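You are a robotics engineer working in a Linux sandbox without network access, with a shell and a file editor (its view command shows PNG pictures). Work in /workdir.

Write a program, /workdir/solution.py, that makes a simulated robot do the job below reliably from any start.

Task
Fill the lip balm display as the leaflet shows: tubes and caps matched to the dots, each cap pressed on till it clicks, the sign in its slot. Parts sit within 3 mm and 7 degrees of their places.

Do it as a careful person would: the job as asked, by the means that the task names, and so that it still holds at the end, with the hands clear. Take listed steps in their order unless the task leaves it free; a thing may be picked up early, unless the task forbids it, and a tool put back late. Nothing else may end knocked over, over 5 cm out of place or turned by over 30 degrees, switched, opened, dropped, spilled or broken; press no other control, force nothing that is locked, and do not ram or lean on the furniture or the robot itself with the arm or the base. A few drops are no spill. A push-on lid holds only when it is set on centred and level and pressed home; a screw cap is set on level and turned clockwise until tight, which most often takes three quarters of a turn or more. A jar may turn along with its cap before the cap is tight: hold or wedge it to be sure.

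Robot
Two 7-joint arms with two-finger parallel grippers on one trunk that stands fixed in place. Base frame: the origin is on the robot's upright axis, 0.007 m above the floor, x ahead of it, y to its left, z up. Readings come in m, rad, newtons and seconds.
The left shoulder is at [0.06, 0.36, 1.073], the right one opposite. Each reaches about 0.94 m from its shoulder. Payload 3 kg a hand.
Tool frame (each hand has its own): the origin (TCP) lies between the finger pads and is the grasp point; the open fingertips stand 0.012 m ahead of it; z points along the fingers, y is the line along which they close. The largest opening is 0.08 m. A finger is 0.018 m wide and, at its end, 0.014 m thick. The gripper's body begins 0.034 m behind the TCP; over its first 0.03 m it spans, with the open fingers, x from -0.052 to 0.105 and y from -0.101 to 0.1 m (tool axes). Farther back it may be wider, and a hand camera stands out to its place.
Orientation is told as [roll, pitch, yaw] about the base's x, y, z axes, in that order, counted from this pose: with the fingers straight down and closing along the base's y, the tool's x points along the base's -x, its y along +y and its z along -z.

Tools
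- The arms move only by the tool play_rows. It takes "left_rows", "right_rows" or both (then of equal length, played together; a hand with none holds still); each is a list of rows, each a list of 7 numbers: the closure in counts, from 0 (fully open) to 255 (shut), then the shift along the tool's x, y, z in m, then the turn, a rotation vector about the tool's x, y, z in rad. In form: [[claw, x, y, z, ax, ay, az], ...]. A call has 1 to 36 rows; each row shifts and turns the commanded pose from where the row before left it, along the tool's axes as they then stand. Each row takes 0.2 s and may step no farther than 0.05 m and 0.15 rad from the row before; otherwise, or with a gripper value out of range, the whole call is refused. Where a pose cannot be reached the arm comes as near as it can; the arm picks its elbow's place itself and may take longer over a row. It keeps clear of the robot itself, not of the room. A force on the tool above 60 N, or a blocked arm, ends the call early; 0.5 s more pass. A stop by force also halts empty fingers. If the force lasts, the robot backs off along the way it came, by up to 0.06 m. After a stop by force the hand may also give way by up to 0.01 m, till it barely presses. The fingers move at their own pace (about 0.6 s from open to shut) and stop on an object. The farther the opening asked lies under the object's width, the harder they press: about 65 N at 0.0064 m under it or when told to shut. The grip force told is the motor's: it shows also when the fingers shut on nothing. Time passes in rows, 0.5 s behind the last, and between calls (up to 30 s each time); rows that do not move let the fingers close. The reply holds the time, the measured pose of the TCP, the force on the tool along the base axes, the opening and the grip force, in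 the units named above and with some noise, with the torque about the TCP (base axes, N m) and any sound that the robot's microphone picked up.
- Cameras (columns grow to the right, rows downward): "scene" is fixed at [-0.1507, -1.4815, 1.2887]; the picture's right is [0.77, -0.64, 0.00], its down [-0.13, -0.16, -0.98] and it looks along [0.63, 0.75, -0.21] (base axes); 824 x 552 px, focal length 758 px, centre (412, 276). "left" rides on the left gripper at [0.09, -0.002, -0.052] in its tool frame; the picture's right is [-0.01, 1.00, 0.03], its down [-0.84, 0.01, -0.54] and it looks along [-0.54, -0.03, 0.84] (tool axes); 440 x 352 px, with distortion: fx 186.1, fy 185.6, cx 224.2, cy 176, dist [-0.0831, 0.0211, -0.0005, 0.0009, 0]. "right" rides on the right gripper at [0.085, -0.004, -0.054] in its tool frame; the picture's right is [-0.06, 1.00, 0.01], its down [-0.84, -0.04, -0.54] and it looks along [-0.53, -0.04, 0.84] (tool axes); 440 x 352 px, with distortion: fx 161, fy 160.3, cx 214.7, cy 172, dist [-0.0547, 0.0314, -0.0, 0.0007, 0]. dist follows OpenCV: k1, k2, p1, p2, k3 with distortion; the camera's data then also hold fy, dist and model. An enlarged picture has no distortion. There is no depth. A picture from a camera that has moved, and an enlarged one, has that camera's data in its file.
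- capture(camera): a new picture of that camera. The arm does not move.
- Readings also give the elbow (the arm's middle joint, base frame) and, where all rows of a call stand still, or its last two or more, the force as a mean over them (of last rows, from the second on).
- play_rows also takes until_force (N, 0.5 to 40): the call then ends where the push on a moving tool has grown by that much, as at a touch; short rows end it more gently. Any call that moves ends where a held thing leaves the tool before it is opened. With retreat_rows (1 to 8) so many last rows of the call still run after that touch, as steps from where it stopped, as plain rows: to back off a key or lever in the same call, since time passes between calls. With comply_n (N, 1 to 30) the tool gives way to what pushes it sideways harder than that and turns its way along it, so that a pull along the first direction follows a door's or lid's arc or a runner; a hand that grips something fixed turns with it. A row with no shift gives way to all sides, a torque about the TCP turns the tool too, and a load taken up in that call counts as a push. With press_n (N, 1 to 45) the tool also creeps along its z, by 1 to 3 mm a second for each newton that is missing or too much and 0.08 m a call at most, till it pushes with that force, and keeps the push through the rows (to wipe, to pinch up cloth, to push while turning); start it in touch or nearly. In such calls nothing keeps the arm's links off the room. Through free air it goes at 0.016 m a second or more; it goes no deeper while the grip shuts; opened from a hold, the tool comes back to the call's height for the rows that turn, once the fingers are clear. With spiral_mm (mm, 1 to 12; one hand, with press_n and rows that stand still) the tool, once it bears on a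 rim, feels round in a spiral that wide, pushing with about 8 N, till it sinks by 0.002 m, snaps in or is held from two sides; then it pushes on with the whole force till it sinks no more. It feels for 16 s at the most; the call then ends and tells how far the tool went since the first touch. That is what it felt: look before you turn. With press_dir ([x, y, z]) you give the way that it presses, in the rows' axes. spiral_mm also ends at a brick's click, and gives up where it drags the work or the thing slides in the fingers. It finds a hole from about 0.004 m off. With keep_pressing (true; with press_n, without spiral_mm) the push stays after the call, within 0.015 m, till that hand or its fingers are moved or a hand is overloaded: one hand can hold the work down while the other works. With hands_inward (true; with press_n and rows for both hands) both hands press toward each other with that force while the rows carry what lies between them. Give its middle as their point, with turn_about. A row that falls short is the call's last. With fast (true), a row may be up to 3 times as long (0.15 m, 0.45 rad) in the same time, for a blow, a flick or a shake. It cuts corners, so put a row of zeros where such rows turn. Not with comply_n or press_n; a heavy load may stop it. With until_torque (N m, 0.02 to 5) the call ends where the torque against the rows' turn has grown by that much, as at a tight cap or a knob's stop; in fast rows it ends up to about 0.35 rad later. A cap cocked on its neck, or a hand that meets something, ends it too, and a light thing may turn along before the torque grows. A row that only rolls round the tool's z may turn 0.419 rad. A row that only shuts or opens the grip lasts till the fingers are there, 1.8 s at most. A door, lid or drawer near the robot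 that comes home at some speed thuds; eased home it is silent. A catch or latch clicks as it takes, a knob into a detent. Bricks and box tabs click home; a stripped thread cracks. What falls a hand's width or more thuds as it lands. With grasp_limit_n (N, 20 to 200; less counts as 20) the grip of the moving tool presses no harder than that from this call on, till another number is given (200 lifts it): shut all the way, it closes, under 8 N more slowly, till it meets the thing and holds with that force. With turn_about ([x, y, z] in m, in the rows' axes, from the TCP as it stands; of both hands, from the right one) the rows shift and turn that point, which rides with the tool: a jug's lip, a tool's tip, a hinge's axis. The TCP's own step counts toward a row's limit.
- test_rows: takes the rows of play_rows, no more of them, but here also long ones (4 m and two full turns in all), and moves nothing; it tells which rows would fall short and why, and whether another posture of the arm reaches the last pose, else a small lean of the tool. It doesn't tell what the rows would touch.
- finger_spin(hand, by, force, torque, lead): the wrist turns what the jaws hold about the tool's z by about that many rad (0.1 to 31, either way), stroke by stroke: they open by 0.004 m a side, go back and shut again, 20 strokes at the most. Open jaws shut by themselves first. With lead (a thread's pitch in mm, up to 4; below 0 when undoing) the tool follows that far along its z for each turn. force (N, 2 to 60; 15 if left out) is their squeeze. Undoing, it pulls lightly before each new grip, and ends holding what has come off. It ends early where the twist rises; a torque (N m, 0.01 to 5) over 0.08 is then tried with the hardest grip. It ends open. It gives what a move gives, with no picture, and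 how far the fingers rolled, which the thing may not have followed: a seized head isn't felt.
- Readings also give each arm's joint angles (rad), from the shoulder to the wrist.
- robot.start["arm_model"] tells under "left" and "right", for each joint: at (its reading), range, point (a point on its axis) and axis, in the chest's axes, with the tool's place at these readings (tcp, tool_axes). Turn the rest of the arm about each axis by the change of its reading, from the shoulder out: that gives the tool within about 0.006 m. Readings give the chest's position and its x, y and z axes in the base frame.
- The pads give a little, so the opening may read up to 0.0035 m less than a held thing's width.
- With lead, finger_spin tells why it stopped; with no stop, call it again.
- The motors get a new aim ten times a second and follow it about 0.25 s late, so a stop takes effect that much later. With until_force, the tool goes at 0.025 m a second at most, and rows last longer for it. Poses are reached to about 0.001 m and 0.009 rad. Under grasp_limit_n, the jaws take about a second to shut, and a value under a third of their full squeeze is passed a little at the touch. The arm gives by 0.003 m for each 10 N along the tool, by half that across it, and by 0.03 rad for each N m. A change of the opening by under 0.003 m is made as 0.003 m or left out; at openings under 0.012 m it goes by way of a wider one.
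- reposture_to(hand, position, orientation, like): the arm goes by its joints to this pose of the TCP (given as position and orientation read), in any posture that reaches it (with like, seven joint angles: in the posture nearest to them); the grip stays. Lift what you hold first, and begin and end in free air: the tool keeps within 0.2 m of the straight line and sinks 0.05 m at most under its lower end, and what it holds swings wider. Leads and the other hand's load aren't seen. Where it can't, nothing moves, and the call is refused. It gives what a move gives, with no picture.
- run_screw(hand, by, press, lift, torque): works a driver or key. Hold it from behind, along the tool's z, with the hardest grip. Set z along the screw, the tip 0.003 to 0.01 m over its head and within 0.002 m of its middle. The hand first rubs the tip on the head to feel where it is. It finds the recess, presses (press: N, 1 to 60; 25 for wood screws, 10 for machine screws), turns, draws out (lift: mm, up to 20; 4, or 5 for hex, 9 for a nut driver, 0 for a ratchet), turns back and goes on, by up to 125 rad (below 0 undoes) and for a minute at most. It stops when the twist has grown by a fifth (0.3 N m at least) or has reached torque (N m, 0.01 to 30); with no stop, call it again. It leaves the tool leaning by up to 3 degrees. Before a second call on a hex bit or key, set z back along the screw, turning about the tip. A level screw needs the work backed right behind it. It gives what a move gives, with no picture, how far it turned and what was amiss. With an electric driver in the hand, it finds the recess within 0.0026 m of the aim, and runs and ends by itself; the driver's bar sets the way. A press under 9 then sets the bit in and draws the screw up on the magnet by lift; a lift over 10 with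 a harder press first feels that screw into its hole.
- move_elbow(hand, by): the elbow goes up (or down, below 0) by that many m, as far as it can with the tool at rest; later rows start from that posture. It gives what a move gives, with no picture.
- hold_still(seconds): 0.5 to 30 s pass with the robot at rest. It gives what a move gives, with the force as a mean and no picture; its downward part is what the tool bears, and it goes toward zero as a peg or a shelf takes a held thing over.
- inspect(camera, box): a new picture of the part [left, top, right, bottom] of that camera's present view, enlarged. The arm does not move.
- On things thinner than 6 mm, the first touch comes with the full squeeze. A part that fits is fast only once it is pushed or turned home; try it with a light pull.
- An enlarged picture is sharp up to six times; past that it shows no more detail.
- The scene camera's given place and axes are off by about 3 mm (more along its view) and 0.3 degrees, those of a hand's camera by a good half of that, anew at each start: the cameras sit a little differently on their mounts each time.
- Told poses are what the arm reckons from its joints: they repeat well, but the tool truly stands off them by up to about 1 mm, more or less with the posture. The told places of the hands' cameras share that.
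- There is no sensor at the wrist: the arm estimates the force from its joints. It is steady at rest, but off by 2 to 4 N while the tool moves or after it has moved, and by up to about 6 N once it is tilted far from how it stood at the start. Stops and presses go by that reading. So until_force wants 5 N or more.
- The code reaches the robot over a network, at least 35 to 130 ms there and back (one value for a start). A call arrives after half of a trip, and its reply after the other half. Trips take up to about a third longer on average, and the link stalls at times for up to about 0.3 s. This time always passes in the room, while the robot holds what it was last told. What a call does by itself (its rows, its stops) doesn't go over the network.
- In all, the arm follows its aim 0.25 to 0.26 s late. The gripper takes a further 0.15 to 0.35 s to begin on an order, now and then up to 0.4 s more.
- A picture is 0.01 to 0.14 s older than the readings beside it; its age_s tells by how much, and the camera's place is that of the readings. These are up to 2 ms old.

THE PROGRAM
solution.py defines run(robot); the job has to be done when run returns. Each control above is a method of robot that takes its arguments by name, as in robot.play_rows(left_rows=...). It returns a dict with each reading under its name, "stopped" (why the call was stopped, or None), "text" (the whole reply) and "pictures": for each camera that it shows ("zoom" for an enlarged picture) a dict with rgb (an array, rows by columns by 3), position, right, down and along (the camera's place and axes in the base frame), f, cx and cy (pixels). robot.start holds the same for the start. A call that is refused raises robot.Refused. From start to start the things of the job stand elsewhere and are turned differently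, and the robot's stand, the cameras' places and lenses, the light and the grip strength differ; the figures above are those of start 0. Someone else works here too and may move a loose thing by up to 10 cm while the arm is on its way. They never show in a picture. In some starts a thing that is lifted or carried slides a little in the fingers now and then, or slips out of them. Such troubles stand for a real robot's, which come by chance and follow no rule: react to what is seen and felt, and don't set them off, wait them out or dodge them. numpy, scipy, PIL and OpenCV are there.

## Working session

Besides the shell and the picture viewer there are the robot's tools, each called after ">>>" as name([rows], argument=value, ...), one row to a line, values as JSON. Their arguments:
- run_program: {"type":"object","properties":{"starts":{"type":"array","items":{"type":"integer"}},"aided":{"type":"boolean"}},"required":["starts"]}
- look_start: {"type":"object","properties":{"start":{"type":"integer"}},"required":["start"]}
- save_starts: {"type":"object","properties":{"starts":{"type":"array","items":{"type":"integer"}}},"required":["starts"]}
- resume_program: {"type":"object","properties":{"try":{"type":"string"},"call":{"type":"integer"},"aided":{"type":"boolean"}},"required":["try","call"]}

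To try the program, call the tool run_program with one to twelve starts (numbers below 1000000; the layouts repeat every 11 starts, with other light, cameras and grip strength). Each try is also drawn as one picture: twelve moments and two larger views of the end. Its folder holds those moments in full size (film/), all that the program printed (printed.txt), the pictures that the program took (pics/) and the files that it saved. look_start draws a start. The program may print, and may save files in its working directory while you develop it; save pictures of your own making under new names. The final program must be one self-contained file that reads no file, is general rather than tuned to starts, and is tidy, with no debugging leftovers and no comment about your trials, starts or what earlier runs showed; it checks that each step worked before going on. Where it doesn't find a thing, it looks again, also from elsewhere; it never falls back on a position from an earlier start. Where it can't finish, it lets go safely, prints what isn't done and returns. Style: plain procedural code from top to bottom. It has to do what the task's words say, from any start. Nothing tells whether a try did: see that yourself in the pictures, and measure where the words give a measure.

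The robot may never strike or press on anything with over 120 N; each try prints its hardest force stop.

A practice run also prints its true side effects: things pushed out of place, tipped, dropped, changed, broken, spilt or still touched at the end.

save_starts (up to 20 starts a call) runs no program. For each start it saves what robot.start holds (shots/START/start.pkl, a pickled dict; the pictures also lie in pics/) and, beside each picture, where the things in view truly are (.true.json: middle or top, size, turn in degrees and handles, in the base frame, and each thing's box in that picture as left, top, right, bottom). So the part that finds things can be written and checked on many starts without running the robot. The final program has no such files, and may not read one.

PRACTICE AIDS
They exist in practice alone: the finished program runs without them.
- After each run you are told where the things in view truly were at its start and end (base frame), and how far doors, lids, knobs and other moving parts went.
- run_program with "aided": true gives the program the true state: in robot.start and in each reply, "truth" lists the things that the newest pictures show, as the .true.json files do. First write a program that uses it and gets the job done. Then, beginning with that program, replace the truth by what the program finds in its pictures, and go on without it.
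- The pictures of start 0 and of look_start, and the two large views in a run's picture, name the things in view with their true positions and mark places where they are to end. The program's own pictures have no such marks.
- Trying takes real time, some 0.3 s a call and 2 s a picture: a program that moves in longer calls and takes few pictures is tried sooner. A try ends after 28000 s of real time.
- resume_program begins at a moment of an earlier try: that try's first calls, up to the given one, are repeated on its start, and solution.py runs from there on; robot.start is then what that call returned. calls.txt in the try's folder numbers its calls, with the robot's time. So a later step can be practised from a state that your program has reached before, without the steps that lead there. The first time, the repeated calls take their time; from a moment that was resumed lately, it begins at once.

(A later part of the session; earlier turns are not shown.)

>>> run_program(starts=[58,59,60,61,62,63,64,65,66,67,68], aided=false)

```text
start 58: the program ran to its end; ended at 637 s after 420 calls; force stops 0; side effects: none; picture: runs/046_start58/film.png
truly, at the start (base frame, m): lip balm display stand middle [0.766, 0.146, 0.768], turned -104.0 degrees; open lip balm tube middle [0.812, 0.296, 0.77], turned -9.0 degrees; open lip balm tube middle [0.797, 0.347, 0.77], turned -14.0 degrees; open lip balm tube middle [0.758, 0.278, 0.77], turned -57.0 degrees; open lip balm tube middle [0.796, 0.375, 0.77], turned 63.0 degrees; open lip balm tube middle [0.716, 0.385, 0.77], turned -31.0 degrees; open lip balm tube middle [0.73, 0.328, 0.77], turned 132.0 degrees; open lip balm tube middle [0.793, 0.423, 0.77], turned -102.0 degrees; header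 sign middle [0.866, -0.101, 0.781], turned 105.0 degrees; lip balm cap middle [0.749, -0.086, 0.75], turned -110.0 degrees; lip balm cap middle [0.838, -0.078, 0.75], turned 151.0 degrees; lip balm cap middle [0.827, -0.112, 0.75], turned -169.0 degrees; lip balm cap middle [0.825, -0.033, 0.75], turned -74.0 degrees; lip balm cap middle [0.755, -0.155, 0.75], turned 165.0 degrees; lip balm cap middle [0.83, -0.15, 0.75], turned 38.0 degrees; lip balm cap middle [0.742, -0.056, 0.75], turned 103.0 degrees
truly, at the end (base frame, m): lip balm display stand middle [0.775, 0.146, 0.768], turned -103.0 degrees; open lip balm tube middle [0.798, 0.204, 0.795], turned 12.0 degrees; open lip balm tube middle [0.789, 0.164, 0.795], turned 5.0 degrees; open lip balm tube middle [0.779, 0.124, 0.795], turned -67.0 degrees; open lip balm tube middle [0.77, 0.085, 0.795], turned 44.0 degrees; open lip balm tube middle [0.754, 0.193, 0.781], turned 0.0 degrees; open lip balm tube middle [0.744, 0.153, 0.781], turned -167.0 degrees; open lip balm tube middle [0.735, 0.114, 0.781], turned -52.0 degrees; header sign middle [0.816, 0.136, 0.819], turned 77.0 degrees; lip balm cap middle [0.798, 0.204, 0.821], turned -119.0 degrees; lip balm cap middle [0.789, 0.164, 0.821], turned -179.0 degrees; lip balm cap middle [0.779, 0.124, 0.821], turned -168.0 degrees; lip balm cap middle [0.77, 0.085, 0.821], turned -22.0 degrees; lip balm cap middle [0.754, 0.193, 0.807], turned -136.0 degrees; lip balm cap middle [0.744, 0.153, 0.807], turned 10.0 degrees; lip balm cap middle [0.735, 0.114, 0.807], turned 154.0 degrees
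The display is filled.

start 59: the program ran to its end; ended at 617 s after 412 calls; force stops 0; side effects: none; picture: runs/046_start59/film.png
truly, at the start (base frame, m): lip balm display stand middle [0.789, -0.06, 0.768], turned -88.0 degrees; open lip balm tube middle [0.775, 0.137, 0.77], turned 13.0 degrees; open lip balm tube middle [0.836, 0.194, 0.77], turned -87.0 degrees; open lip balm tube middle [0.835, 0.127, 0.77], turned 104.0 degrees; open lip balm tube middle [0.791, 0.223, 0.77], turned 121.0 degrees; open lip balm tube middle [0.826, 0.099, 0.77], turned -141.0 degrees; open lip balm tube middle [0.846, 0.242, 0.77], turned 126.0 degrees; open lip balm tube middle [0.747, 0.11, 0.77], turned 33.0 degrees; header sign middle [0.851, -0.303, 0.781], turned 84.0 degrees; lip balm cap middle [0.784, -0.277, 0.75], turned 54.0 degrees; lip balm cap middle [0.774, -0.344, 0.75], turned -77.0 degrees; lip balm cap middle [0.73, -0.301, 0.75], turned -96.0 degrees; lip balm cap middle [0.737, -0.223, 0.75], turned -64.0 degrees; lip balm cap middle [0.724, -0.357, 0.75], turned 82.0 degrees; lip balm cap middle [0.783, -0.385, 0.75], turned 115.0 degrees; lip balm cap middle [0.807, -0.226, 0.75], turned 74.0 degrees
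truly, at the end (base frame, m): lip balm display stand middle [0.79, -0.06, 0.768], turned -87.0 degrees; open lip balm tube middle [0.797, 0.002, 0.795], turned -17.0 degrees; open lip balm tube middle [0.799, -0.039, 0.795], turned -147.0 degrees; open lip balm tube middle [0.801, -0.08, 0.795], turned 144.0 degrees; open lip balm tube middle [0.802, -0.12, 0.795], turned 141.0 degrees; open lip balm tube middle [0.757, -0.02, 0.781], turned -91.0 degrees; open lip balm tube middle [0.759, -0.06, 0.781], turned 115.0 degrees; open lip balm tube middle [0.761, -0.101, 0.781], turned 43.0 degrees; header sign middle [0.832, -0.059, 0.819], turned 93.0 degrees; lip balm cap middle [0.797, 0.002, 0.821], turned 85.0 degrees; lip balm cap middle [0.799, -0.039, 0.821], turned 6.0 degrees; lip balm cap middle [0.801, -0.08, 0.821], turned -94.0 degrees; lip balm cap middle [0.802, -0.12, 0.821], turned -62.0 degrees; lip balm cap middle [0.757, -0.02, 0.807], turned 32.0 degrees; lip balm cap middle [0.759, -0.06, 0.807], turned 114.0 degrees; lip balm cap middle [0.761, -0.101, 0.807], turned 104.0 degrees
The display is filled.

start 60: the program ran to its end; ended at 671 s after 452 calls; force stops 0; side effects: none; picture: runs/046_start60/film.png
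truly, at the start (base frame, m): lip balm display stand middle [0.806, 0.038, 0.778], turned -108.0 degrees; open lip balm tube middle [0.803, 0.223, 0.781], turned 99.0 degrees; open lip balm tube middle [0.753, 0.185, 0.781], turned -32.0 degrees; open lip balm tube middle [0.806, 0.336, 0.781], turned 117.0 degrees; open lip balm tube middle [0.824, 0.18, 0.781], turned 97.0 degrees; open lip balm tube middle [0.745, 0.255, 0.781], turned 178.0 degrees; open lip balm tube middle [0.826, 0.277, 0.781], turned -143.0 degrees; open lip balm tube middle [0.766, 0.303, 0.781], turned -157.0 degrees; header sign middle [0.865, -0.219, 0.792], turned 90.0 degrees; lip balm cap middle [0.793, -0.163, 0.76], turned -117.0 degrees; lip balm cap middle [0.821, -0.142, 0.76], turned 30.0 degrees; lip balm cap middle [0.801, -0.25, 0.76], turned -165.0 degrees; lip balm cap middle [0.746, -0.151, 0.76], turned -77.0 degrees; lip balm cap middle [0.727, -0.203, 0.76], turned -132.0 degrees; lip balm cap middle [0.82, -0.297, 0.76], turned 11.0 degrees; lip balm cap middle [0.756, -0.264, 0.76], turned -61.0 degrees
truly, at the end (base frame, m): lip balm display stand middle [0.811, 0.038, 0.778], turned -108.0 degrees; open lip balm tube middle [0.839, 0.093, 0.806], turned 100.0 degrees; open lip balm tube middle [0.826, 0.055, 0.806], turned -120.0 degrees; open lip balm tube middle [0.814, 0.016, 0.806], turned -162.0 degrees; open lip balm tube middle [0.801, -0.023, 0.806], turned 47.0 degrees; open lip balm tube middle [0.793, 0.087, 0.792], turned -141.0 degrees; open lip balm tube middle [0.781, 0.048, 0.792], turned -83.0 degrees; open lip balm tube middle [0.768, 0.009, 0.792], turned -97.0 degrees; header sign middle [0.851, 0.025, 0.83], turned 72.0 degrees; lip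 balm cap middle [0.839, 0.093, 0.832], turned 64.0 degrees; lip balm cap middle [0.826, 0.055, 0.832], turned 121.0 degrees; lip balm cap middle [0.814, 0.016, 0.832], turned -153.0 degrees; lip balm cap middle [0.801, -0.023, 0.832], turned -96.0 degrees; lip balm cap middle [0.793, 0.087, 0.818], turned -171.0 degrees; lip balm cap middle [0.781, 0.048, 0.818], turned -38.0 degrees; lip balm cap middle [0.768, 0.009, 0.818], turned -88.0 degrees
The display is filled.

start 61: the program ran to its end; ended at 796 s after 489 calls; force stops 0; side effects: none; picture: runs/046_start61/film.png
truly, at the start (base frame, m): lip balm display stand middle [0.785, 0.104, 0.767], turned -103.0 degrees; open lip balm tube middle [0.808, 0.308, 0.77], turned -42.0 degrees; open lip balm tube middle [0.805, 0.412, 0.77], turned 148.0 degrees; open lip balm tube middle [0.729, 0.369, 0.77], turned 146.0 degrees; open lip balm tube middle [0.801, 0.278, 0.77], turned -171.0 degrees; open lip balm tube middle [0.73, 0.318, 0.77], turned -125.0 degrees; open lip balm tube middle [0.734, 0.42, 0.77], turned -43.0 degrees; open lip balm tube middle [0.775, 0.385, 0.77], turned 174.0 degrees; header sign middle [0.887, -0.112, 0.781], turned 93.0 degrees; lip balm cap middle [0.825, -0.069, 0.748], turned -64.0 degrees; lip balm cap middle [0.753, -0.18, 0.748], turned -54.0 degrees; lip balm cap middle [0.779, -0.103, 0.748], turned 154.0 degrees; lip balm cap middle [0.803, -0.04, 0.748], turned 104.0 degrees; lip balm cap middle [0.751, -0.061, 0.748], turned 144.0 degrees; lip balm cap middle [0.812, -0.178, 0.748], turned -101.0 degrees; lip balm cap middle [0.806, -0.125, 0.748], turned -167.0 degrees
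truly, at the end (base frame, m): lip balm display stand middle [0.786, 0.105, 0.767], turned -103.0 degrees; open lip balm tube middle [0.81, 0.165, 0.796], turned 19.0 degrees; open lip balm tube middle [0.8, 0.123, 0.796], turned 78.0 degrees; open lip balm tube middle [0.791, 0.082, 0.796], turned 96.0 degrees; open lip balm tube middle [0.781, 0.04, 0.796], turned 180.0 degrees; open lip balm tube middle [0.764, 0.154, 0.781], turned 95.0 degrees; open lip balm tube middle [0.754, 0.112, 0.781], turned 7.0 degrees; open lip balm tube middle [0.744, 0.071, 0.781], turned -125.0 degrees; header sign middle [0.833, 0.093, 0.821], turned 77.0 degrees; lip balm cap middle [0.81, 0.165, 0.823], turned 67.0 degrees; lip balm cap middle [0.8, 0.123, 0.823], turned 63.0 degrees; lip balm cap middle [0.791, 0.082, 0.823], turned -164.0 degrees; lip balm cap middle [0.781, 0.04, 0.823], turned 124.0 degrees; lip balm cap middle [0.764, 0.154, 0.808], turned 125.0 degrees; lip balm cap middle [0.754, 0.112, 0.808], turned -132.0 degrees; lip balm cap middle [0.744, 0.071, 0.808], turned 172.0 degrees
Trouble: the orange cap is not seen in its place
Trouble: the yellow cap is not seen in its place
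Trouble: the yellow cap is not seen in its place
The display is filled.

start 62: the program ran to its end; ended at 613 s after 413 calls; force stops 0; side effects: none; picture: runs/046_start62/film.png
truly, at the start (base frame, m): lip balm display stand middle [0.779, -0.002, 0.771], turned -77.0 degrees; open lip balm tube middle [0.77, 0.301, 0.773], turned 19.0 degrees; open lip balm tube middle [0.832, 0.223, 0.773], turned 135.0 degrees; open lip balm tube middle [0.816, 0.263, 0.773], turned -124.0 degrees; open lip balm tube middle [0.769, 0.25, 0.773], turned -51.0 degrees; open lip balm tube middle [0.763, 0.222, 0.773], turned 151.0 degrees; open lip balm tube middle [0.83, 0.172, 0.773], turned 88.0 degrees; open lip balm tube middle [0.817, 0.306, 0.773], turned 150.0 degrees; header sign middle [0.881, -0.231, 0.785], turned 88.0 degrees; lip balm cap middle [0.725, -0.225, 0.752], turned -6.0 degrees; lip balm cap middle [0.723, -0.276, 0.752], turned -68.0 degrees; lip balm cap middle [0.75, -0.15, 0.752], turned -78.0 degrees; lip balm cap middle [0.796, -0.292, 0.752], turned 21.0 degrees; lip balm cap middle [0.813, -0.269, 0.752], turned 102.0 degrees; lip balm cap middle [0.806, -0.15, 0.752], turned -61.0 degrees; lip balm cap middle [0.8, -0.19, 0.752], turned -128.0 degrees
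truly, at the end (base frame, m): lip balm display stand middle [0.779, -0.002, 0.771], turned -77.0 degrees; open lip balm tube middle [0.775, 0.062, 0.8], turned 49.0 degrees; open lip balm tube middle [0.784, 0.021, 0.8], turned 145.0 degrees; open lip balm tube middle [0.793, -0.021, 0.8], turned -64.0 degrees; open lip balm tube middle [0.804, -0.063, 0.8], turned 9.0 degrees; open lip balm tube middle [0.737, 0.032, 0.785], turned 42.0 degrees; open lip balm tube middle [0.747, -0.009, 0.785], turned 78.0 degrees; open lip balm tube middle [0.757, -0.051, 0.785], turned 109.0 degrees; header sign middle [0.825, 0.009, 0.825], turned 103.0 degrees; lip balm cap middle [0.775, 0.062, 0.827], turned -6.0 degrees; lip balm cap middle [0.784, 0.021, 0.827], turned -56.0 degrees; lip balm cap middle [0.793, -0.021, 0.827], turned -78.0 degrees; lip balm cap middle [0.804, -0.063, 0.827], turned 33.0 degrees; lip balm cap middle [0.737, 0.032, 0.812], turned 88.0 degrees; lip balm cap middle [0.747, -0.009, 0.812], turned -126.0 degrees; lip balm cap middle [0.757, -0.051, 0.812], turned -111.0 degrees
Trouble: the green cap is not under the hand
The display is filled.

start 63: the program ran to its end; ended at 710 s after 437 calls; force stops 0; side effects: none; picture: runs/046_start63/film.png
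truly, at the start (base frame, m): lip balm display stand middle [0.806, 0.076, 0.766], turned -69.0 degrees; open lip balm tube middle [0.74, 0.222, 0.769], turned -2.0 degrees; open lip balm tube middle [0.805, 0.33, 0.769], turned -77.0 degrees; open lip balm tube middle [0.769, 0.251, 0.769], turned 163.0 degrees; open lip balm tube middle [0.813, 0.268, 0.769], turned 147.0 degrees; open lip balm tube middle [0.8, 0.209, 0.769], turned 143.0 degrees; open lip balm tube middle [0.82, 0.298, 0.769], turned -81.0 degrees; open lip balm tube middle [0.778, 0.302, 0.769], turned -102.0 degrees; header sign middle [0.904, -0.166, 0.78], turned 93.0 degrees; lip balm cap middle [0.761, -0.209, 0.748], turned 176.0 degrees; lip balm cap middle [0.819, -0.113, 0.748], turned 91.0 degrees; lip balm cap middle [0.837, -0.269, 0.748], turned 179.0 degrees; lip balm cap middle [0.802, -0.195, 0.748], turned -119.0 degrees; lip balm cap middle [0.75, -0.17, 0.748], turned -117.0 degrees; lip balm cap middle [0.823, -0.169, 0.748], turned -154.0 degrees; lip balm cap middle [0.754, -0.133, 0.748], turned 101.0 degrees
truly, at the end (base frame, m): lip balm display stand middle [0.806, 0.076, 0.766], turned -69.0 degrees; open lip balm tube middle [0.793, 0.137, 0.794], turned 99.0 degrees; open lip balm tube middle [0.808, 0.098, 0.794], turned -17.0 degrees; open lip balm tube middle [0.822, 0.061, 0.794], turned -107.0 degrees; open lip balm tube middle [0.837, 0.022, 0.794], turned -153.0 degrees; open lip balm tube middle [0.762, 0.104, 0.78], turned 43.0 degrees; open lip balm tube middle [0.777, 0.065, 0.78], turned -61.0 degrees; open lip balm tube middle [0.791, 0.027, 0.78], turned -162.0 degrees; header sign middle [0.847, 0.093, 0.818], turned 111.0 degrees; lip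 balm cap middle [0.793, 0.137, 0.819], turned -114.0 degrees; lip balm cap middle [0.808, 0.098, 0.819], turned -160.0 degrees; lip balm cap middle [0.822, 0.061, 0.819], turned -130.0 degrees; lip balm cap middle [0.837, 0.022, 0.819], turned -150.0 degrees; lip balm cap middle [0.762, 0.104, 0.806], turned -157.0 degrees; lip balm cap middle [0.777, 0.065, 0.806], turned -94.0 degrees; lip balm cap middle [0.791, 0.027, 0.806], turned 101.0 degrees
Trouble: no longer seen where it was: purple cap
The display is filled.

start 64: the program ran to its end; ended at 692 s after 443 calls; force stops 0; side effects: none; picture: runs/046_start64/film.png
truly, at the start (base frame, m): lip balm display stand middle [0.779, -0.052, 0.782], turned -107.0 degrees; open lip balm tube middle [0.823, 0.117, 0.785], turned 73.0 degrees; open lip balm tube middle [0.763, 0.122, 0.785], turned 154.0 degrees; open lip balm tube middle [0.835, 0.266, 0.785], turned 154.0 degrees; open lip balm tube middle [0.813, 0.24, 0.785], turned -121.0 degrees; open lip balm tube middle [0.767, 0.267, 0.785], turned 63.0 degrees; open lip balm tube middle [0.767, 0.196, 0.785], turned -86.0 degrees; open lip balm tube middle [0.839, 0.15, 0.785], turned -178.0 degrees; header sign middle [0.838, -0.284, 0.796], turned 80.0 degrees; lip balm cap middle [0.707, -0.257, 0.763], turned -56.0 degrees; lip balm cap middle [0.796, -0.34, 0.763], turned -27.0 degrees; lip balm cap middle [0.727, -0.3, 0.763], turned -110.0 degrees; lip balm cap middle [0.777, -0.196, 0.763], turned -134.0 degrees; lip balm cap middle [0.798, -0.259, 0.763], turned 153.0 degrees; lip balm cap middle [0.766, -0.301, 0.763], turned 96.0 degrees; lip balm cap middle [0.722, -0.204, 0.763], turned -75.0 degrees
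truly, at the end (base frame, m): lip balm display stand middle [0.779, -0.052, 0.782], turned -107.0 degrees; open lip balm tube middle [0.807, 0.006, 0.811], turned 14.0 degrees; open lip balm tube middle [0.795, -0.034, 0.811], turned 172.0 degrees; open lip balm tube middle [0.783, -0.075, 0.811], turned 124.0 degrees; open lip balm tube middle [0.771, -0.115, 0.811], turned -141.0 degrees; open lip balm tube middle [0.76, -0.002, 0.796], turned 93.0 degrees; open lip balm tube middle [0.748, -0.042, 0.796], turned -16.0 degrees; open lip balm tube middle [0.736, -0.083, 0.796], turned -128.0 degrees; header sign middle [0.823, -0.065, 0.836], turned 73.0 degrees; lip balm cap middle [0.807, 0.006, 0.837], turned -96.0 degrees; lip balm cap middle [0.795, -0.034, 0.837], turned -15.0 degrees; lip balm cap middle [0.783, -0.075, 0.837], turned -50.0 degrees; lip balm cap middle [0.771, -0.115, 0.837], turned 8.0 degrees; lip balm cap middle [0.76, -0.002, 0.823], turned 153.0 degrees; lip balm cap middle [0.748, -0.042, 0.823], turned 86.0 degrees; lip balm cap middle [0.736, -0.083, 0.823], turned -115.0 degrees
Trouble: the orange tube is no longer between the fingers
The display is filled.

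start 65: the program ran to its end; ended at 700 s after 458 calls; force stops 0; side effects: none; picture: runs/046_start65/film.png
truly, at the start (base frame, m): lip balm display stand middle [0.777, 0.019, 0.777], turned -93.0 degrees; open lip balm tube middle [0.769, 0.311, 0.779], turned -154.0 degrees; open lip balm tube middle [0.834, 0.335, 0.779], turned 172.0 degrees; open lip balm tube middle [0.822, 0.212, 0.779], turned 94.0 degrees; open lip balm tube middle [0.746, 0.257, 0.779], turned -43.0 degrees; open lip balm tube middle [0.744, 0.222, 0.779], turned -17.0 degrees; open lip balm tube middle [0.831, 0.26, 0.779], turned -1.0 degrees; open lip balm tube middle [0.806, 0.181, 0.779], turned -158.0 degrees; header sign middle [0.897, -0.224, 0.791], turned 91.0 degrees; lip balm cap middle [0.802, -0.211, 0.757], turned 132.0 degrees; lip balm cap middle [0.738, -0.256, 0.757], turned -71.0 degrees; lip balm cap middle [0.802, -0.267, 0.757], turned 45.0 degrees; lip balm cap middle [0.733, -0.165, 0.757], turned 13.0 degrees; lip balm cap middle [0.808, -0.296, 0.757], turned 85.0 degrees; lip balm cap middle [0.801, -0.166, 0.757], turned -36.0 degrees; lip balm cap middle [0.747, -0.214, 0.757], turned -36.0 degrees
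truly, at the end (base frame, m): lip balm display stand middle [0.777, 0.019, 0.777], turned -93.0 degrees; open lip balm tube middle [0.791, 0.084, 0.806], turned -124.0 degrees; open lip balm tube middle [0.789, 0.041, 0.806], turned 172.0 degrees; open lip balm tube middle [0.787, -0.003, 0.806], turned 134.0 degrees; open lip balm tube middle [0.784, -0.046, 0.806], turned -33.0 degrees; open lip balm tube middle [0.746, 0.064, 0.791], turned -137.0 degrees; open lip balm tube middle [0.744, 0.021, 0.791], turned 69.0 degrees; open lip balm tube middle [0.742, -0.022, 0.791], turned 162.0 degrees; header sign middle [0.823, 0.018, 0.832], turned 87.0 degrees; lip balm cap middle [0.791, 0.084, 0.834], turned 122.0 degrees; lip balm cap middle [0.789, 0.041, 0.834], turned -81.0 degrees; lip balm cap middle [0.787, -0.003, 0.834], turned 135.0 degrees; lip balm cap middle [0.784, -0.046, 0.834], turned 3.0 degrees; lip balm cap middle [0.746, 0.064, 0.819], turned 64.0 degrees; lip balm cap middle [0.744, 0.021, 0.819], turned -46.0 degrees; lip balm cap middle [0.742, -0.022, 0.819], turned -71.0 degrees
Trouble: the red cap is not seen in its place
Trouble: the red cap is not seen in its place
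The display is filled.

start 66: the program ran to its end; ended at 584 s after 411 calls; force stops 0; side effects: none; picture: runs/046_start66/film.png
truly, at the start (base frame, m): lip balm display stand middle [0.767, -0.03, 0.771], turned -112.0 degrees; open lip balm tube middle [0.774, 0.243, 0.773], turned -137.0 degrees; open lip balm tube middle [0.762, 0.142, 0.773], turned -21.0 degrees; open lip balm tube middle [0.752, 0.208, 0.773], turned -92.0 degrees; open lip balm tube middle [0.822, 0.182, 0.773], turned -41.0 degrees; open lip balm tube middle [0.851, 0.2, 0.773], turned 37.0 degrees; open lip balm tube middle [0.821, 0.139, 0.773], turned 179.0 degrees; open lip balm tube middle [0.846, 0.29, 0.773], turned -151.0 degrees; header sign middle [0.831, -0.288, 0.785], turned 85.0 degrees; lip balm cap middle [0.778, -0.325, 0.752], turned -119.0 degrees; lip balm cap middle [0.763, -0.206, 0.752], turned -35.0 degrees; lip balm cap middle [0.713, -0.217, 0.752], turned 14.0 degrees; lip balm cap middle [0.74, -0.354, 0.752], turned -17.0 degrees; lip balm cap middle [0.777, -0.242, 0.752], turned 148.0 degrees; lip balm cap middle [0.698, -0.308, 0.752], turned -150.0 degrees; lip balm cap middle [0.693, -0.27, 0.752], turned -51.0 degrees
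truly, at the end (base frame, m): lip balm display stand middle [0.767, -0.03, 0.771], turned -112.0 degrees; open lip balm tube middle [0.801, 0.026, 0.8], turned -97.0 degrees; open lip balm tube middle [0.783, -0.013, 0.8], turned -31.0 degrees; open lip balm tube middle [0.768, -0.053, 0.8], turned -102.0 degrees; open lip balm tube middle [0.752, -0.093, 0.8], turned -161.0 degrees; open lip balm tube middle [0.752, 0.023, 0.785], turned 27.0 degrees; open lip balm tube middle [0.736, -0.017, 0.785], turned -121.0 degrees; open lip balm tube middle [0.719, -0.057, 0.785], turned -102.0 degrees; header sign middle [0.81, -0.046, 0.825], turned 68.0 degrees; lip balm cap middle [0.801, 0.026, 0.827], turned -120.0 degrees; lip balm cap middle [0.783, -0.013, 0.827], turned 69.0 degrees; lip balm cap middle [0.768, -0.053, 0.827], turned 24.0 degrees; lip balm cap middle [0.752, -0.093, 0.827], turned -2.0 degrees; lip balm cap middle [0.752, 0.023, 0.812], turned 155.0 degrees; lip balm cap middle [0.736, -0.017, 0.812], turned 163.0 degrees; lip balm cap middle [0.719, -0.057, 0.812], turned -118.0 degrees
Trouble: the pink cap is not under the hand
The display is filled.

start 67: the program ran to its end; ended at 638 s after 415 calls; force stops 0; side effects: none; picture: runs/046_start67/film.png
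truly, at the start (base frame, m): lip balm display stand middle [0.787, -0.039, 0.786], turned -98.0 degrees; open lip balm tube middle [0.794, 0.172, 0.789], turned 98.0 degrees; open lip balm tube middle [0.839, 0.158, 0.789], turned -33.0 degrees; open lip balm tube middle [0.757, 0.129, 0.789], turned 79.0 degrees; open lip balm tube middle [0.818, 0.133, 0.789], turned 124.0 degrees; open lip balm tube middle [0.829, 0.277, 0.789], turned -45.0 degrees; open lip balm tube middle [0.846, 0.187, 0.789], turned 54.0 degrees; open lip balm tube middle [0.782, 0.236, 0.789], turned -155.0 degrees; header sign middle [0.872, -0.28, 0.8], turned 86.0 degrees; lip balm cap middle [0.733, -0.292, 0.768], turned -12.0 degrees; lip balm cap middle [0.793, -0.263, 0.768], turned 147.0 degrees; lip balm cap middle [0.815, -0.284, 0.768], turned -39.0 degrees; lip balm cap middle [0.801, -0.331, 0.768], turned -44.0 degrees; lip balm cap middle [0.812, -0.215, 0.768], turned 47.0 degrees; lip balm cap middle [0.741, -0.205, 0.768], turned -52.0 degrees; lip balm cap middle [0.751, -0.338, 0.768], turned 105.0 degrees
truly, at the end (base frame, m): lip balm display stand middle [0.787, -0.039, 0.786], turned -98.0 degrees; open lip balm tube middle [0.805, 0.021, 0.814], turned 118.0 degrees; open lip balm tube middle [0.799, -0.019, 0.814], turned -143.0 degrees; open lip balm tube middle [0.794, -0.06, 0.814], turned 99.0 degrees; open lip balm tube middle [0.787, -0.101, 0.814], turned 94.0 degrees; open lip balm tube middle [0.76, 0.007, 0.8], turned -5.0 degrees; open lip balm tube middle [0.755, -0.034, 0.8], turned 135.0 degrees; open lip balm tube middle [0.749, -0.075, 0.8], turned 125.0 degrees; header sign middle [0.833, -0.045, 0.839], turned 82.0 degrees; lip balm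 cap middle [0.805, 0.021, 0.84], turned -32.0 degrees; lip balm cap middle [0.799, -0.019, 0.84], turned -153.0 degrees; lip balm cap middle [0.794, -0.06, 0.84], turned 59.0 degrees; lip balm cap middle [0.787, -0.101, 0.84], turned -47.0 degrees; lip balm cap middle [0.76, 0.007, 0.826], turned 105.0 degrees; lip balm cap middle [0.755, -0.034, 0.826], turned -72.0 degrees; lip balm cap middle [0.749, -0.075, 0.826], turned 86.0 degrees
Trouble: the green cap is not under the hand
The display is filled.

start 68: the program ran to its end; ended at 727 s after 486 calls; force stops 0; side effects: none; picture: runs/046_start68/film.png
truly, at the start (base frame, m): lip balm display stand middle [0.781, -0.065, 0.779], turned -86.0 degrees; open lip balm tube middle [0.83, 0.206, 0.781], turned 36.0 degrees; open lip balm tube middle [0.777, 0.201, 0.781], turned 22.0 degrees; open lip balm tube middle [0.752, 0.128, 0.781], turned -92.0 degrees; open lip balm tube middle [0.762, 0.245, 0.781], turned 90.0 degrees; open lip balm tube middle [0.836, 0.166, 0.781], turned -56.0 degrees; open lip balm tube middle [0.872, 0.232, 0.781], turned 47.0 degrees; open lip balm tube middle [0.841, 0.095, 0.781], turned 68.0 degrees; header sign middle [0.871, -0.317, 0.793], turned 85.0 degrees; lip balm cap middle [0.804, -0.244, 0.759], turned -143.0 degrees; lip balm cap middle [0.784, -0.379, 0.759], turned 60.0 degrees; lip balm cap middle [0.734, -0.29, 0.759], turned 77.0 degrees; lip balm cap middle [0.79, -0.289, 0.759], turned 2.0 degrees; lip balm cap middle [0.762, -0.337, 0.759], turned 62.0 degrees; lip balm cap middle [0.76, -0.252, 0.759], turned 116.0 degrees; lip balm cap middle [0.814, -0.33, 0.759], turned -159.0 degrees
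truly, at the end (base frame, m): lip balm display stand middle [0.781, -0.065, 0.779], turned -86.0 degrees; open lip balm tube middle [0.787, 0.0, 0.808], turned -25.0 degrees; open lip balm tube middle [0.79, -0.044, 0.808], turned 32.0 degrees; open lip balm tube middle [0.793, -0.086, 0.808], turned -103.0 degrees; open lip balm tube middle [0.796, -0.13, 0.808], turned 39.0 degrees; open lip balm tube middle [0.745, -0.024, 0.793], turned -16.0 degrees; open lip balm tube middle [0.748, -0.067, 0.793], turned 38.0 degrees; open lip balm tube middle [0.751, -0.112, 0.793], turned 149.0 degrees; header sign middle [0.826, -0.062, 0.834], turned 94.0 degrees; lip balm cap middle [0.787, 0.0, 0.836], turned -107.0 degrees; lip balm cap middle [0.79, -0.044, 0.836], turned 130.0 degrees; lip balm cap middle [0.793, -0.086, 0.836], turned 111.0 degrees; lip balm cap middle [0.796, -0.13, 0.836], turned -134.0 degrees; lip balm cap middle [0.745, -0.024, 0.821], turned 32.0 degrees; lip balm cap middle [0.748, -0.067, 0.821], turned 106.0 degrees; lip balm cap middle [0.751, -0.112, 0.821], turned -139.0 degrees
Trouble: the green cap is not under the hand
The display is filled.
```

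View /workdir/runs/046_start61/film.png

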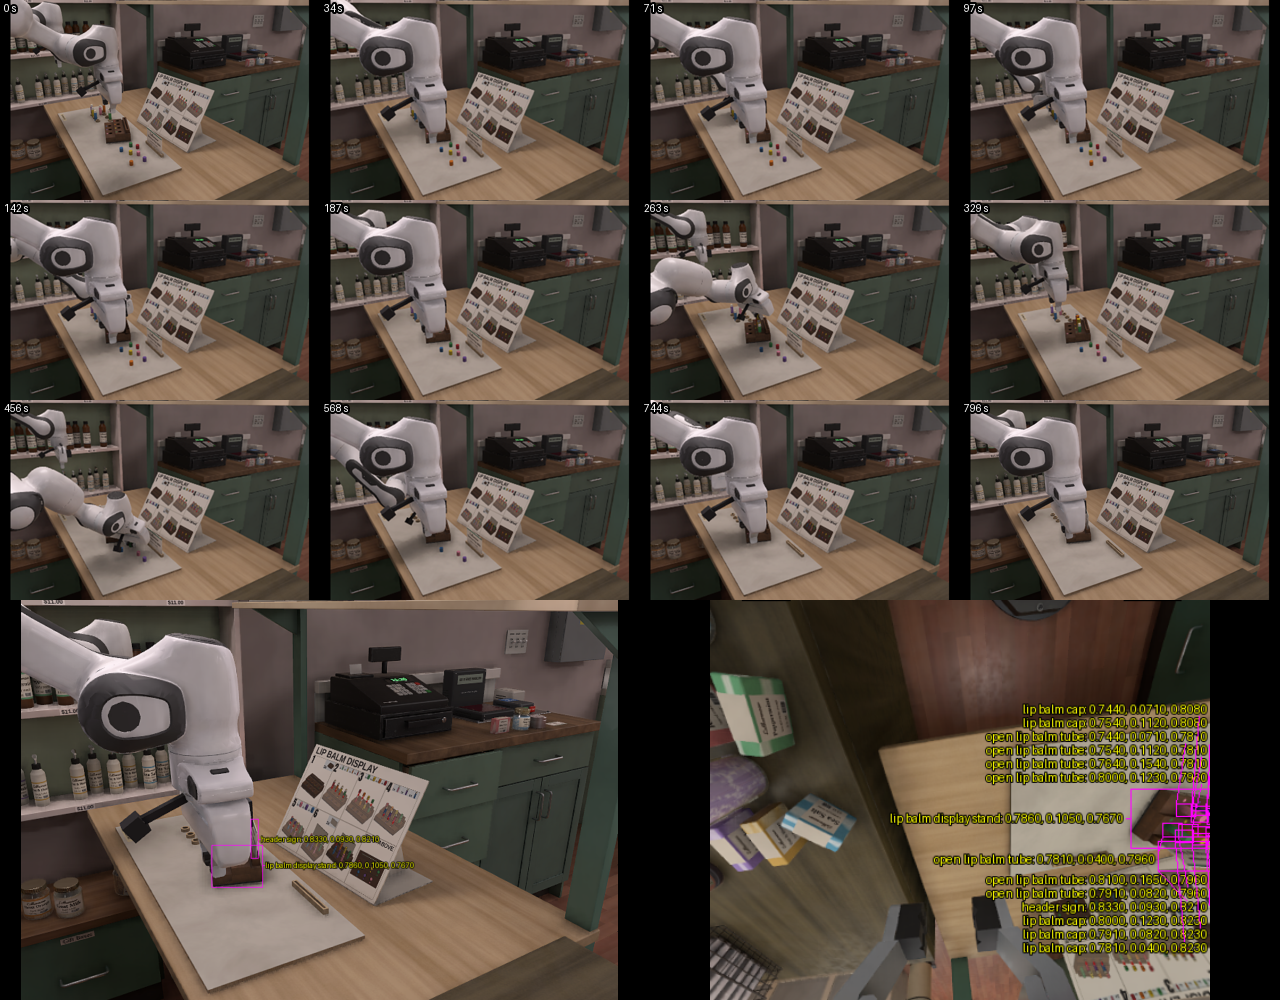

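```bash
cd /workdir && for s in 58 59 60 61 62 63 64 65 66 67 68; do d=runs/046_start$s; echo "$s: $(ls $d | tr '\n' ' ') pics $(ls $d/pics | grep -c png)"; done; head -c 1500 runs/046_start61/calls.txt; ls runs/046_start61/film; cat src/debug.py
```

```text
58: calls.txt film film.png pics printed.txt solution.py  pics 107
59: calls.txt film film.png pics printed.txt solution.py  pics 107
60: calls.txt film film.png pics printed.txt solution.py  pics 107
61: calls.txt film film.png pics printed.txt solution.py  pics 148
62: calls.txt film film.png pics printed.txt solution.py  pics 118
63: calls.txt film film.png pics printed.txt solution.py  pics 122
64: calls.txt film film.png pics printed.txt solution.py  pics 117
65: calls.txt film film.png pics printed.txt solution.py  pics 147
66: calls.txt film film.png pics printed.txt solution.py  pics 130
67: calls.txt film film.png pics printed.txt solution.py  pics 117
68: calls.txt film film.png pics printed.txt solution.py  pics 137
1 2.5 s play_rows
2 2.6 s inspect
3 5.0 s play_rows
4 5.1 s inspect
5 7.5 s play_rows
6 7.5 s inspect
7 7.6 s inspect
8 7.7 s inspect
9 10.0 s play_rows
10 10.1 s inspect
11 10.1 s inspect
12 10.2 s inspect
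13 12.6 s play_rows
14 12.6 s inspect
15 12.7 s inspect
16 12.7 s inspect
17 15.1 s play_rows
18 15.1 s inspect
19 15.2 s inspect
20 15.2 s inspect
21 34.2 s play_rows
22 38.8 s play_rows
23 38.8 s inspect
24 40.6 s play_rows
25 40.7 s inspect
26 41.6 s play_rows
27 43.6 s play_rows
28 45.5 s play_rows
29 46.7 s play_rows
30 49.0 s play_rows
31 52.5 s play_rows
32 52.5 s inspect
33 53.7 s play_rows
34 53.9 s inspect
35 55.1 s play_rows
36 56.3 s play_rows
37 58.8 s play_rows
38 60.3 s play_rows
39 61.7 s play_rows
40 61.7 s inspect
41 64.9 s play_rows
42 64.9 s inspect
43 66.7 s play_rows
44 66.8 s inspect
45 67.7 s play_rows
46 69.7 s play_rows
47 71.4 s play_rows
48 72.6 s play_rows
49 74.7 s play_rows
50 79.0 s play_rows
51 79.1 s inspect
52 80.5 s play_rows
53 80.5 s inspect
54 81.8 s play_rows
55 82.9 s play_rows
56 85.2 s play_rows
57 86.8 s play_rows
58 88.1 s play_rows
59 88.1 s inspect
60 91.5 s play_rows
61 91.6 s inspect
62 93.6 s play_rows
63 93.6 s inspect
64 94.6 s play_rows
65 96.6 s play_rows
66 98.3 s play_rows
67 99.5 s play_rows
68 101.6 s play_rows
69 106.1 s play_rows
70 106.2 s inspect
71 107.6 s play_rows
72 107.6 s inspect
73 108.8 s play_rows
74 110.0 s play_rows
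75 112.4 s play_rows
76 113.9 s play_rows
77 115.3 s play_rows
78 115.3 s inspect
79 100_0s.png
01_34s.png
02_71s.png
03_97s.png
04_142s.png
05_187s.png
06_263s.png
07_329s.png
08_456s.png
09_568s.png
10_744s.png
11_796s.png


# ================================================================ DEBUG (not part of the final program)
import pickle, time, traceback, copy
np.set_printoptions(precision=2, suppress=True, linewidth=200)
SNAPS, TRUTHS, LAST = [], [], {}
LOG, MOVES = open('log.txt', 'w'), open('moves.txt', 'w')
_print = print
def _log(*a): _print(f"[{LAST.get('clock', 0):.0f}]", *a, file=LOG, flush=True)
def print(*a):
    _log(*a); _print(f"[{LAST.get('clock', 0):.0f}]", *a)
_note = note
def note(reply):
    LAST['clock'], LAST['reply'] = reply['clock'], reply
    if 'truth' in reply: LAST['truth'] = reply['truth']
    first = reply['text'].split('\n')
    odd = [l for l in first if any(k in l.lower() for k in ('snap', 'click', 'thud', 'sound', 'short', 'left the', 'leaves', 'crack', 'heard'))]
    if odd: _log('   REPLY', [l[:200] for l in odd])
    elif reply['stopped'] and 'force on the tool changed' not in reply['stopped']: _log('   STOP', reply['stopped'])
    _note(reply)
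_look = look
def look(robot, arm, points, margin=0.01):
    v = _look(robot, arm, points, margin)
    SNAPS.append(copy.deepcopy(({k: x for k, x in world.items() if k != 'views'}, arms, arm['name'], traceback.extract_stack()[-3].name + '>' + traceback.extract_stack()[-2].name, LAST.get('clock'))))
    TRUTHS.append(LAST.get('truth'))
    return v
def _wrap(name, show):
    f = globals()[name]
    def g(*a, **k):
        r = f(*a, **k)
        try:
            s = show(r, *a, **k)
            if s: _log(name, f'#{len(SNAPS) - 1}', s)
        except Exception as e: _log(name, 'show failed', repr(e))
        return r
    globals()[name] = g
def _survey_errors():
    T = LAST.get('all', {})
    out = []
    for th, p in world['loose'].items():
        c = placed(p, (0, 0, LENGTH[th[0]] / 2))
        ts = [np.array(t['centre']) for t in T.values() if th[0] in t['name']]
        if ts:
            e = min(np.linalg.norm(c - t) for t in ts)
            if e > 0.003: out.append((th, round(float(e) * 1e3, 1)))
    return out
def _tool(arm, pose):
    if pose is None: return 'None'
    z = pose[1][:, 2]
    return f"{arm['name']} p={pose[0] * 1e3} spin={np.degrees(sum(wrist_turn(arm, pose))):.0f} tilt={np.degrees(angle_between(z, -UP)):.0f} stretch={stretch(arm, pose[0], z):.3f}"
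def _inhand(arm):
    p, R = arm['in_hand']; return f"in_hand={p * 1e3} ang={np.degrees(np.arctan2(R[0, 2], -R[2, 2])):.1f}"
_wrap('calibrate_camera', lambda r, robot, arm: f"{arm['name']} {arm['camera_shift'] * 1e3}")
_survey = survey
def survey(robot):
    LAST['all'] = {}
    _survey(robot)
_wrap('survey', lambda r, robot: f"mat={world['mat']:.4f} k={world['scale']:.4f} stand={world['stand'][0] * 1e3} {np.degrees(yaw_of(world['stand'][1])):.1f} loose={len(world['loose'])} lying={[t for t, p in world['loose'].items() if not is_upright(p)]} errors={_survey_errors()}")
_wrap('plan_part', lambda r, thing, goal: f"{thing} {'mat' if goal[0][0] else 'seat'} cost={r[0]:.1f} {_tool(r[1], r[2])}")
_wrap('plan_press', lambda r, cap: f"{cap} cost={r[0]:.1f} {_tool(r[1], r[2])}")
_wrap('plan_sign', lambda r: f"cost={r[0]:.1f} {_tool(r[1], r[2])} {r[3][0] * 1e3} slot={best_lean(r[1], r[3], obstacles(seat_of(SIGN)[0], SIGN))}")
_wrap('take', lambda r, robot, arm, thing, in_hand=None: f"{thing} w={arm['width'] * 1e3:.1f} {_inhand(arm)}")
def _err(thing, pose):
    T = LAST.get('truth')
    if not T: return ''
    T = T['things'] if isinstance(T, dict) else T
    c = placed(pose, (0, 0, LENGTH[thing[0]] / 2))
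    T = [t for t in T if thing[0] in t['name']]
    if not T: return ' no truth'
    t = min(T, key=lambda t: np.linalg.norm(c - t['centre']))
    return f" err={(c - t['centre']) * 1e3} true tilt={t.get('tilt')} mine={np.degrees(angle_between(pose[1][:, 2], UP)):.1f}"
_wrap('measure_in_hand', lambda r, arm, view: f'{r} ' + _inhand(arm) + _err(arm['held'], held_pose(arm)))
_wrap('measure_sign_in_hand', lambda r, arm, view: f"{_inhand(arm)}" + _err(SIGN, held_pose(arm)))
_wrap('measure_near_end', lambda r, arm, view: f"{_inhand(arm)}")
_wrap('corner_depths', lambda r, robot, arm: f"{r * 1e3} at {(held_pose(arm)[0] - slot_entry(0, 0)[0]) @ world['stand'][1] * 1e3} F={arm['force']}")
_wrap('plan_take_over', lambda r, giver: f"cost={r[0]:.1f} {_tool(other_arm(giver), tool_holding(held_pose(giver), r[1]))} giver {_tool(giver, giver['at'])}")
_wrap('hand_over', lambda r, robot, giver: f"w={other_arm(giver)['width']}")
_wrap('enter_slot', lambda r, robot, arm, lean, aside: f"{r} lean={lean / DEG:.0f} aside={aside}")
_wrap('line_up', lambda r, robot, arm: f"off={(held_pose(arm)[0] - r) * 1e3} vs seat={(r - mouth_of(arm['held'])) * 1e3} {_tool(arm, arm['at'])}")
_wrap('push_in', lambda r, robot, arm, mouth, depth: f"{r} off={(held_pose(arm)[0] - mouth) / world['scale'] * 1e3} F={arm['force']}")
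_wrap('find_things', lambda r, views, last: f'{r:.2f} views={len(views)}')
_wrap('set_down', lambda r, robot, arm: f"{world['loose'][world['relayed'][-1]][0] * 1e3}")
_wrap('insert_sign', lambda r, robot, arm: f"{(world['loose'][SIGN][0] - seat_of(SIGN)[0]) @ world['stand'][1] * 1e3} F={arm['force']}")
_wrap('pick_sign', lambda r, robot: str([(a['width'], a['force']) for a in arms.values() if a['held']]))
_wrap('find_clutter', lambda r, views: f'{len(r)}')
_wrap('is_wound_up', lambda r, arm: r and f"{arm['name']} {arm['joints']}")
_wrap('carry_over', lambda r, robot, arm, goals: len(goals) > 1 and f"{r[0][0] * 1e3} axis={r[0][1][:, 2]} {_tool(arm, r[1])}")
def _sg(p): return f"{middle_of(SIGN, p) * 1e3} head={np.degrees(np.arctan2(p[1][1, 2], p[1][0, 2])):.0f} slant={np.degrees(angle_between(p[1][:, 2], UP)):.0f} off={off_lane(p)[0] / DEG:.0f},{off_lane(p)[1] * 1e3:.0f}"
_wrap('plan_push', lambda r, pose: f"{_sg(pose)} cost={r[0]:.3f} {_tool(r[1], r[2][0])} -> {r[2][-1][0] * 1e3} expect {_sg(r[3])}")
_wrap('find_sign', lambda r, views, last: r[0] and not is_upright(r[0]) and f"{r[1]:.2f} {_sg(r[0])}")
_wrap('feel_table_edge', lambda r, robot, arm, y: f"{r:.4f} y={y:.3f}")
_wrap('pinch_overhang', lambda r, robot, arm, grasp, in_hand: f"{grasp[0] * 1e3} w={arm['width']}")
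_wrap('feel_in', lambda r, robot, arm: 'spiral')
_wrap('confirm_seated', lambda r, robot, arm, thing: f"{thing} {(r[0] - seat_of(thing)[0]) * 1e3} {np.degrees(r[1][:2, 2])}")
_wrap('press_cap', lambda r, robot, cap: f"{cap} ok")
_wrap('confirm_sign', lambda r, robot, w: 'done' if SIGN in world['done'] else f"not right {(world['loose'][SIGN][0] - seat_of(SIGN)[0]) * 1e3} {np.degrees(world['loose'][SIGN][1][:2, 2])}")
_play = play
def play(robot, arm, poses, step=0.046, still=0, **options):
    want = (poses or [arm['aim']])[-1]
    try: r = _play(robot, arm, poses, step, still, **options)
    finally:
        rep = LAST['reply']; st = traceback.extract_stack()
        extra = [l for l in rep['text'].split('\n') if not l.startswith(('left_', 'right_', 'clock', 'chest'))]
        _print(f"[{LAST['clock']:.1f}] {'>'.join(s.name for s in st[-4:-1] if s.name != 'g')} {arm['name'][0]} at={arm['at'][0] * 1e3} miss={(arm['at'][0] - want[0]) * 1e3} {np.degrees(Rotation.from_matrix(arm['at'][1] @ want[1].T).as_rotvec()).round(1)} F={arm['force']} T={np.array(rep[arm['name'] + '_ft_torque'])} w={arm['width'] * 1e3:.1f} g={rep[arm['name'] + '_gripper_force']} q={np.array(rep[arm['name'] + '_joint angles'])} {extra}", file=MOVES, flush=True)
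    if 'press_n' in options: _log('   press', options['press_n'], arm['force'], arm['at'][0] * 1e3)
    return r
_run = run
class _Robot:
    def __init__(self, robot): self.robot = robot
    def __getattr__(self, name): return getattr(self.robot, name)
    def inspect(self, **k):
        r = self.robot.inspect(**k)
        LAST['truth'] = T = r.get('truth')
        if T:
            for t in (T['things'] if isinstance(T, dict) else T): LAST.setdefault('all', {})[t['name'], tuple(t['centre'])] = t
        return r
def run(robot):
    t = time.time()
    try: _run(_Robot(robot))
    finally:
        pickle.dump(SNAPS, open('snaps.pkl', 'wb')); pickle.dump(TRUTHS, open('truths.pkl', 'wb')); _log('real', round(time.time() - t), 'cpu', round(time.process_time()), 'pictures', len(SNAPS))
# deliberate drops (development only)
DROPS = {}
_take2 = take
def take(robot, arm, thing, in_hand=None):
    _take2(robot, arm, thing)
    LAST['takes'] = LAST.get('takes', 0) + 1
    if DROPS.get('when', lambda n, thing: False)(LAST['takes'], thing): LAST['drop'] = arm['name']
_travel = travel
def travel(robot, arm, pose):
    LAST['armed'] = LAST.get('drop') == arm['name']
    try: _travel(robot, arm, pose)
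    finally: LAST['armed'] = False
def _play_rows(self, **k):
    key = str(LAST.get('drop')) + '_rows'
    if not (LAST.get('armed') and key in k): return self.robot.play_rows(**k)
    rng = LAST.setdefault('rng', np.random.default_rng(int(world['mat'] * 1e7) + DROPS.get('seed', 0)))
    LAST['drop'] = None
    rows = [list(r) for r in k[key]]
    i = int(rng.integers(1, max(min(len(rows) - 4, 26), 2)))
    rows = rows[:i + 3]
    for r in rows[i:]: r[0] = 170
    r = dict(self.robot.play_rows(**{key: rows + [[170] + [0] * 6] * 2 + [[255] + [0] * 6] * 3}))
    r['stopped'] = 'the held thing left the tool (test)'; r['text'] += '\nthe held thing left the tool (test)'
    _log('DROP at', np.array(r[key[:-5] + '_position']) * 1e3)
    return r
_Robot.play_rows = _play_rows
```

```bash
cd /workdir && cat > lastpics.py <<'EOF'
import sys,glob,cv2,numpy as np
run=sys.argv[1]
ims=[]
for d in sorted(glob.glob(f'runs/{run}_start*'),key=lambda s:int(s.split('start')[1])):
    p=sorted(glob.glob(d+'/pics/*zoom*.png'),key=lambda s:int(s.split('/')[-1].split('_')[0]))[-1]
    im=cv2.resize(cv2.imread(p),(440,352)); cv2.putText(im,d.split('_')[1],(5,20),0,0.7,(0,0,255),2); ims.append(im)
while len(ims)%4: ims.append(np.zeros_like(ims[0]))
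cv2.imwrite(f'v/last_{run}.png',np.vstack([np.hstack(ims[i:i+4]) for i in range(0,len(ims),4)]))
EOF
python3 lastpics.py 046; ls runs/046_start61/pics | head -12
```

```text
000_left.json
000_left.png
000_right.json
000_right.png
000_scene.json
000_scene.png
002_zoom.json
002_zoom.png
005_zoom.json
005_zoom.png
007_zoom.json
007_zoom.png
```

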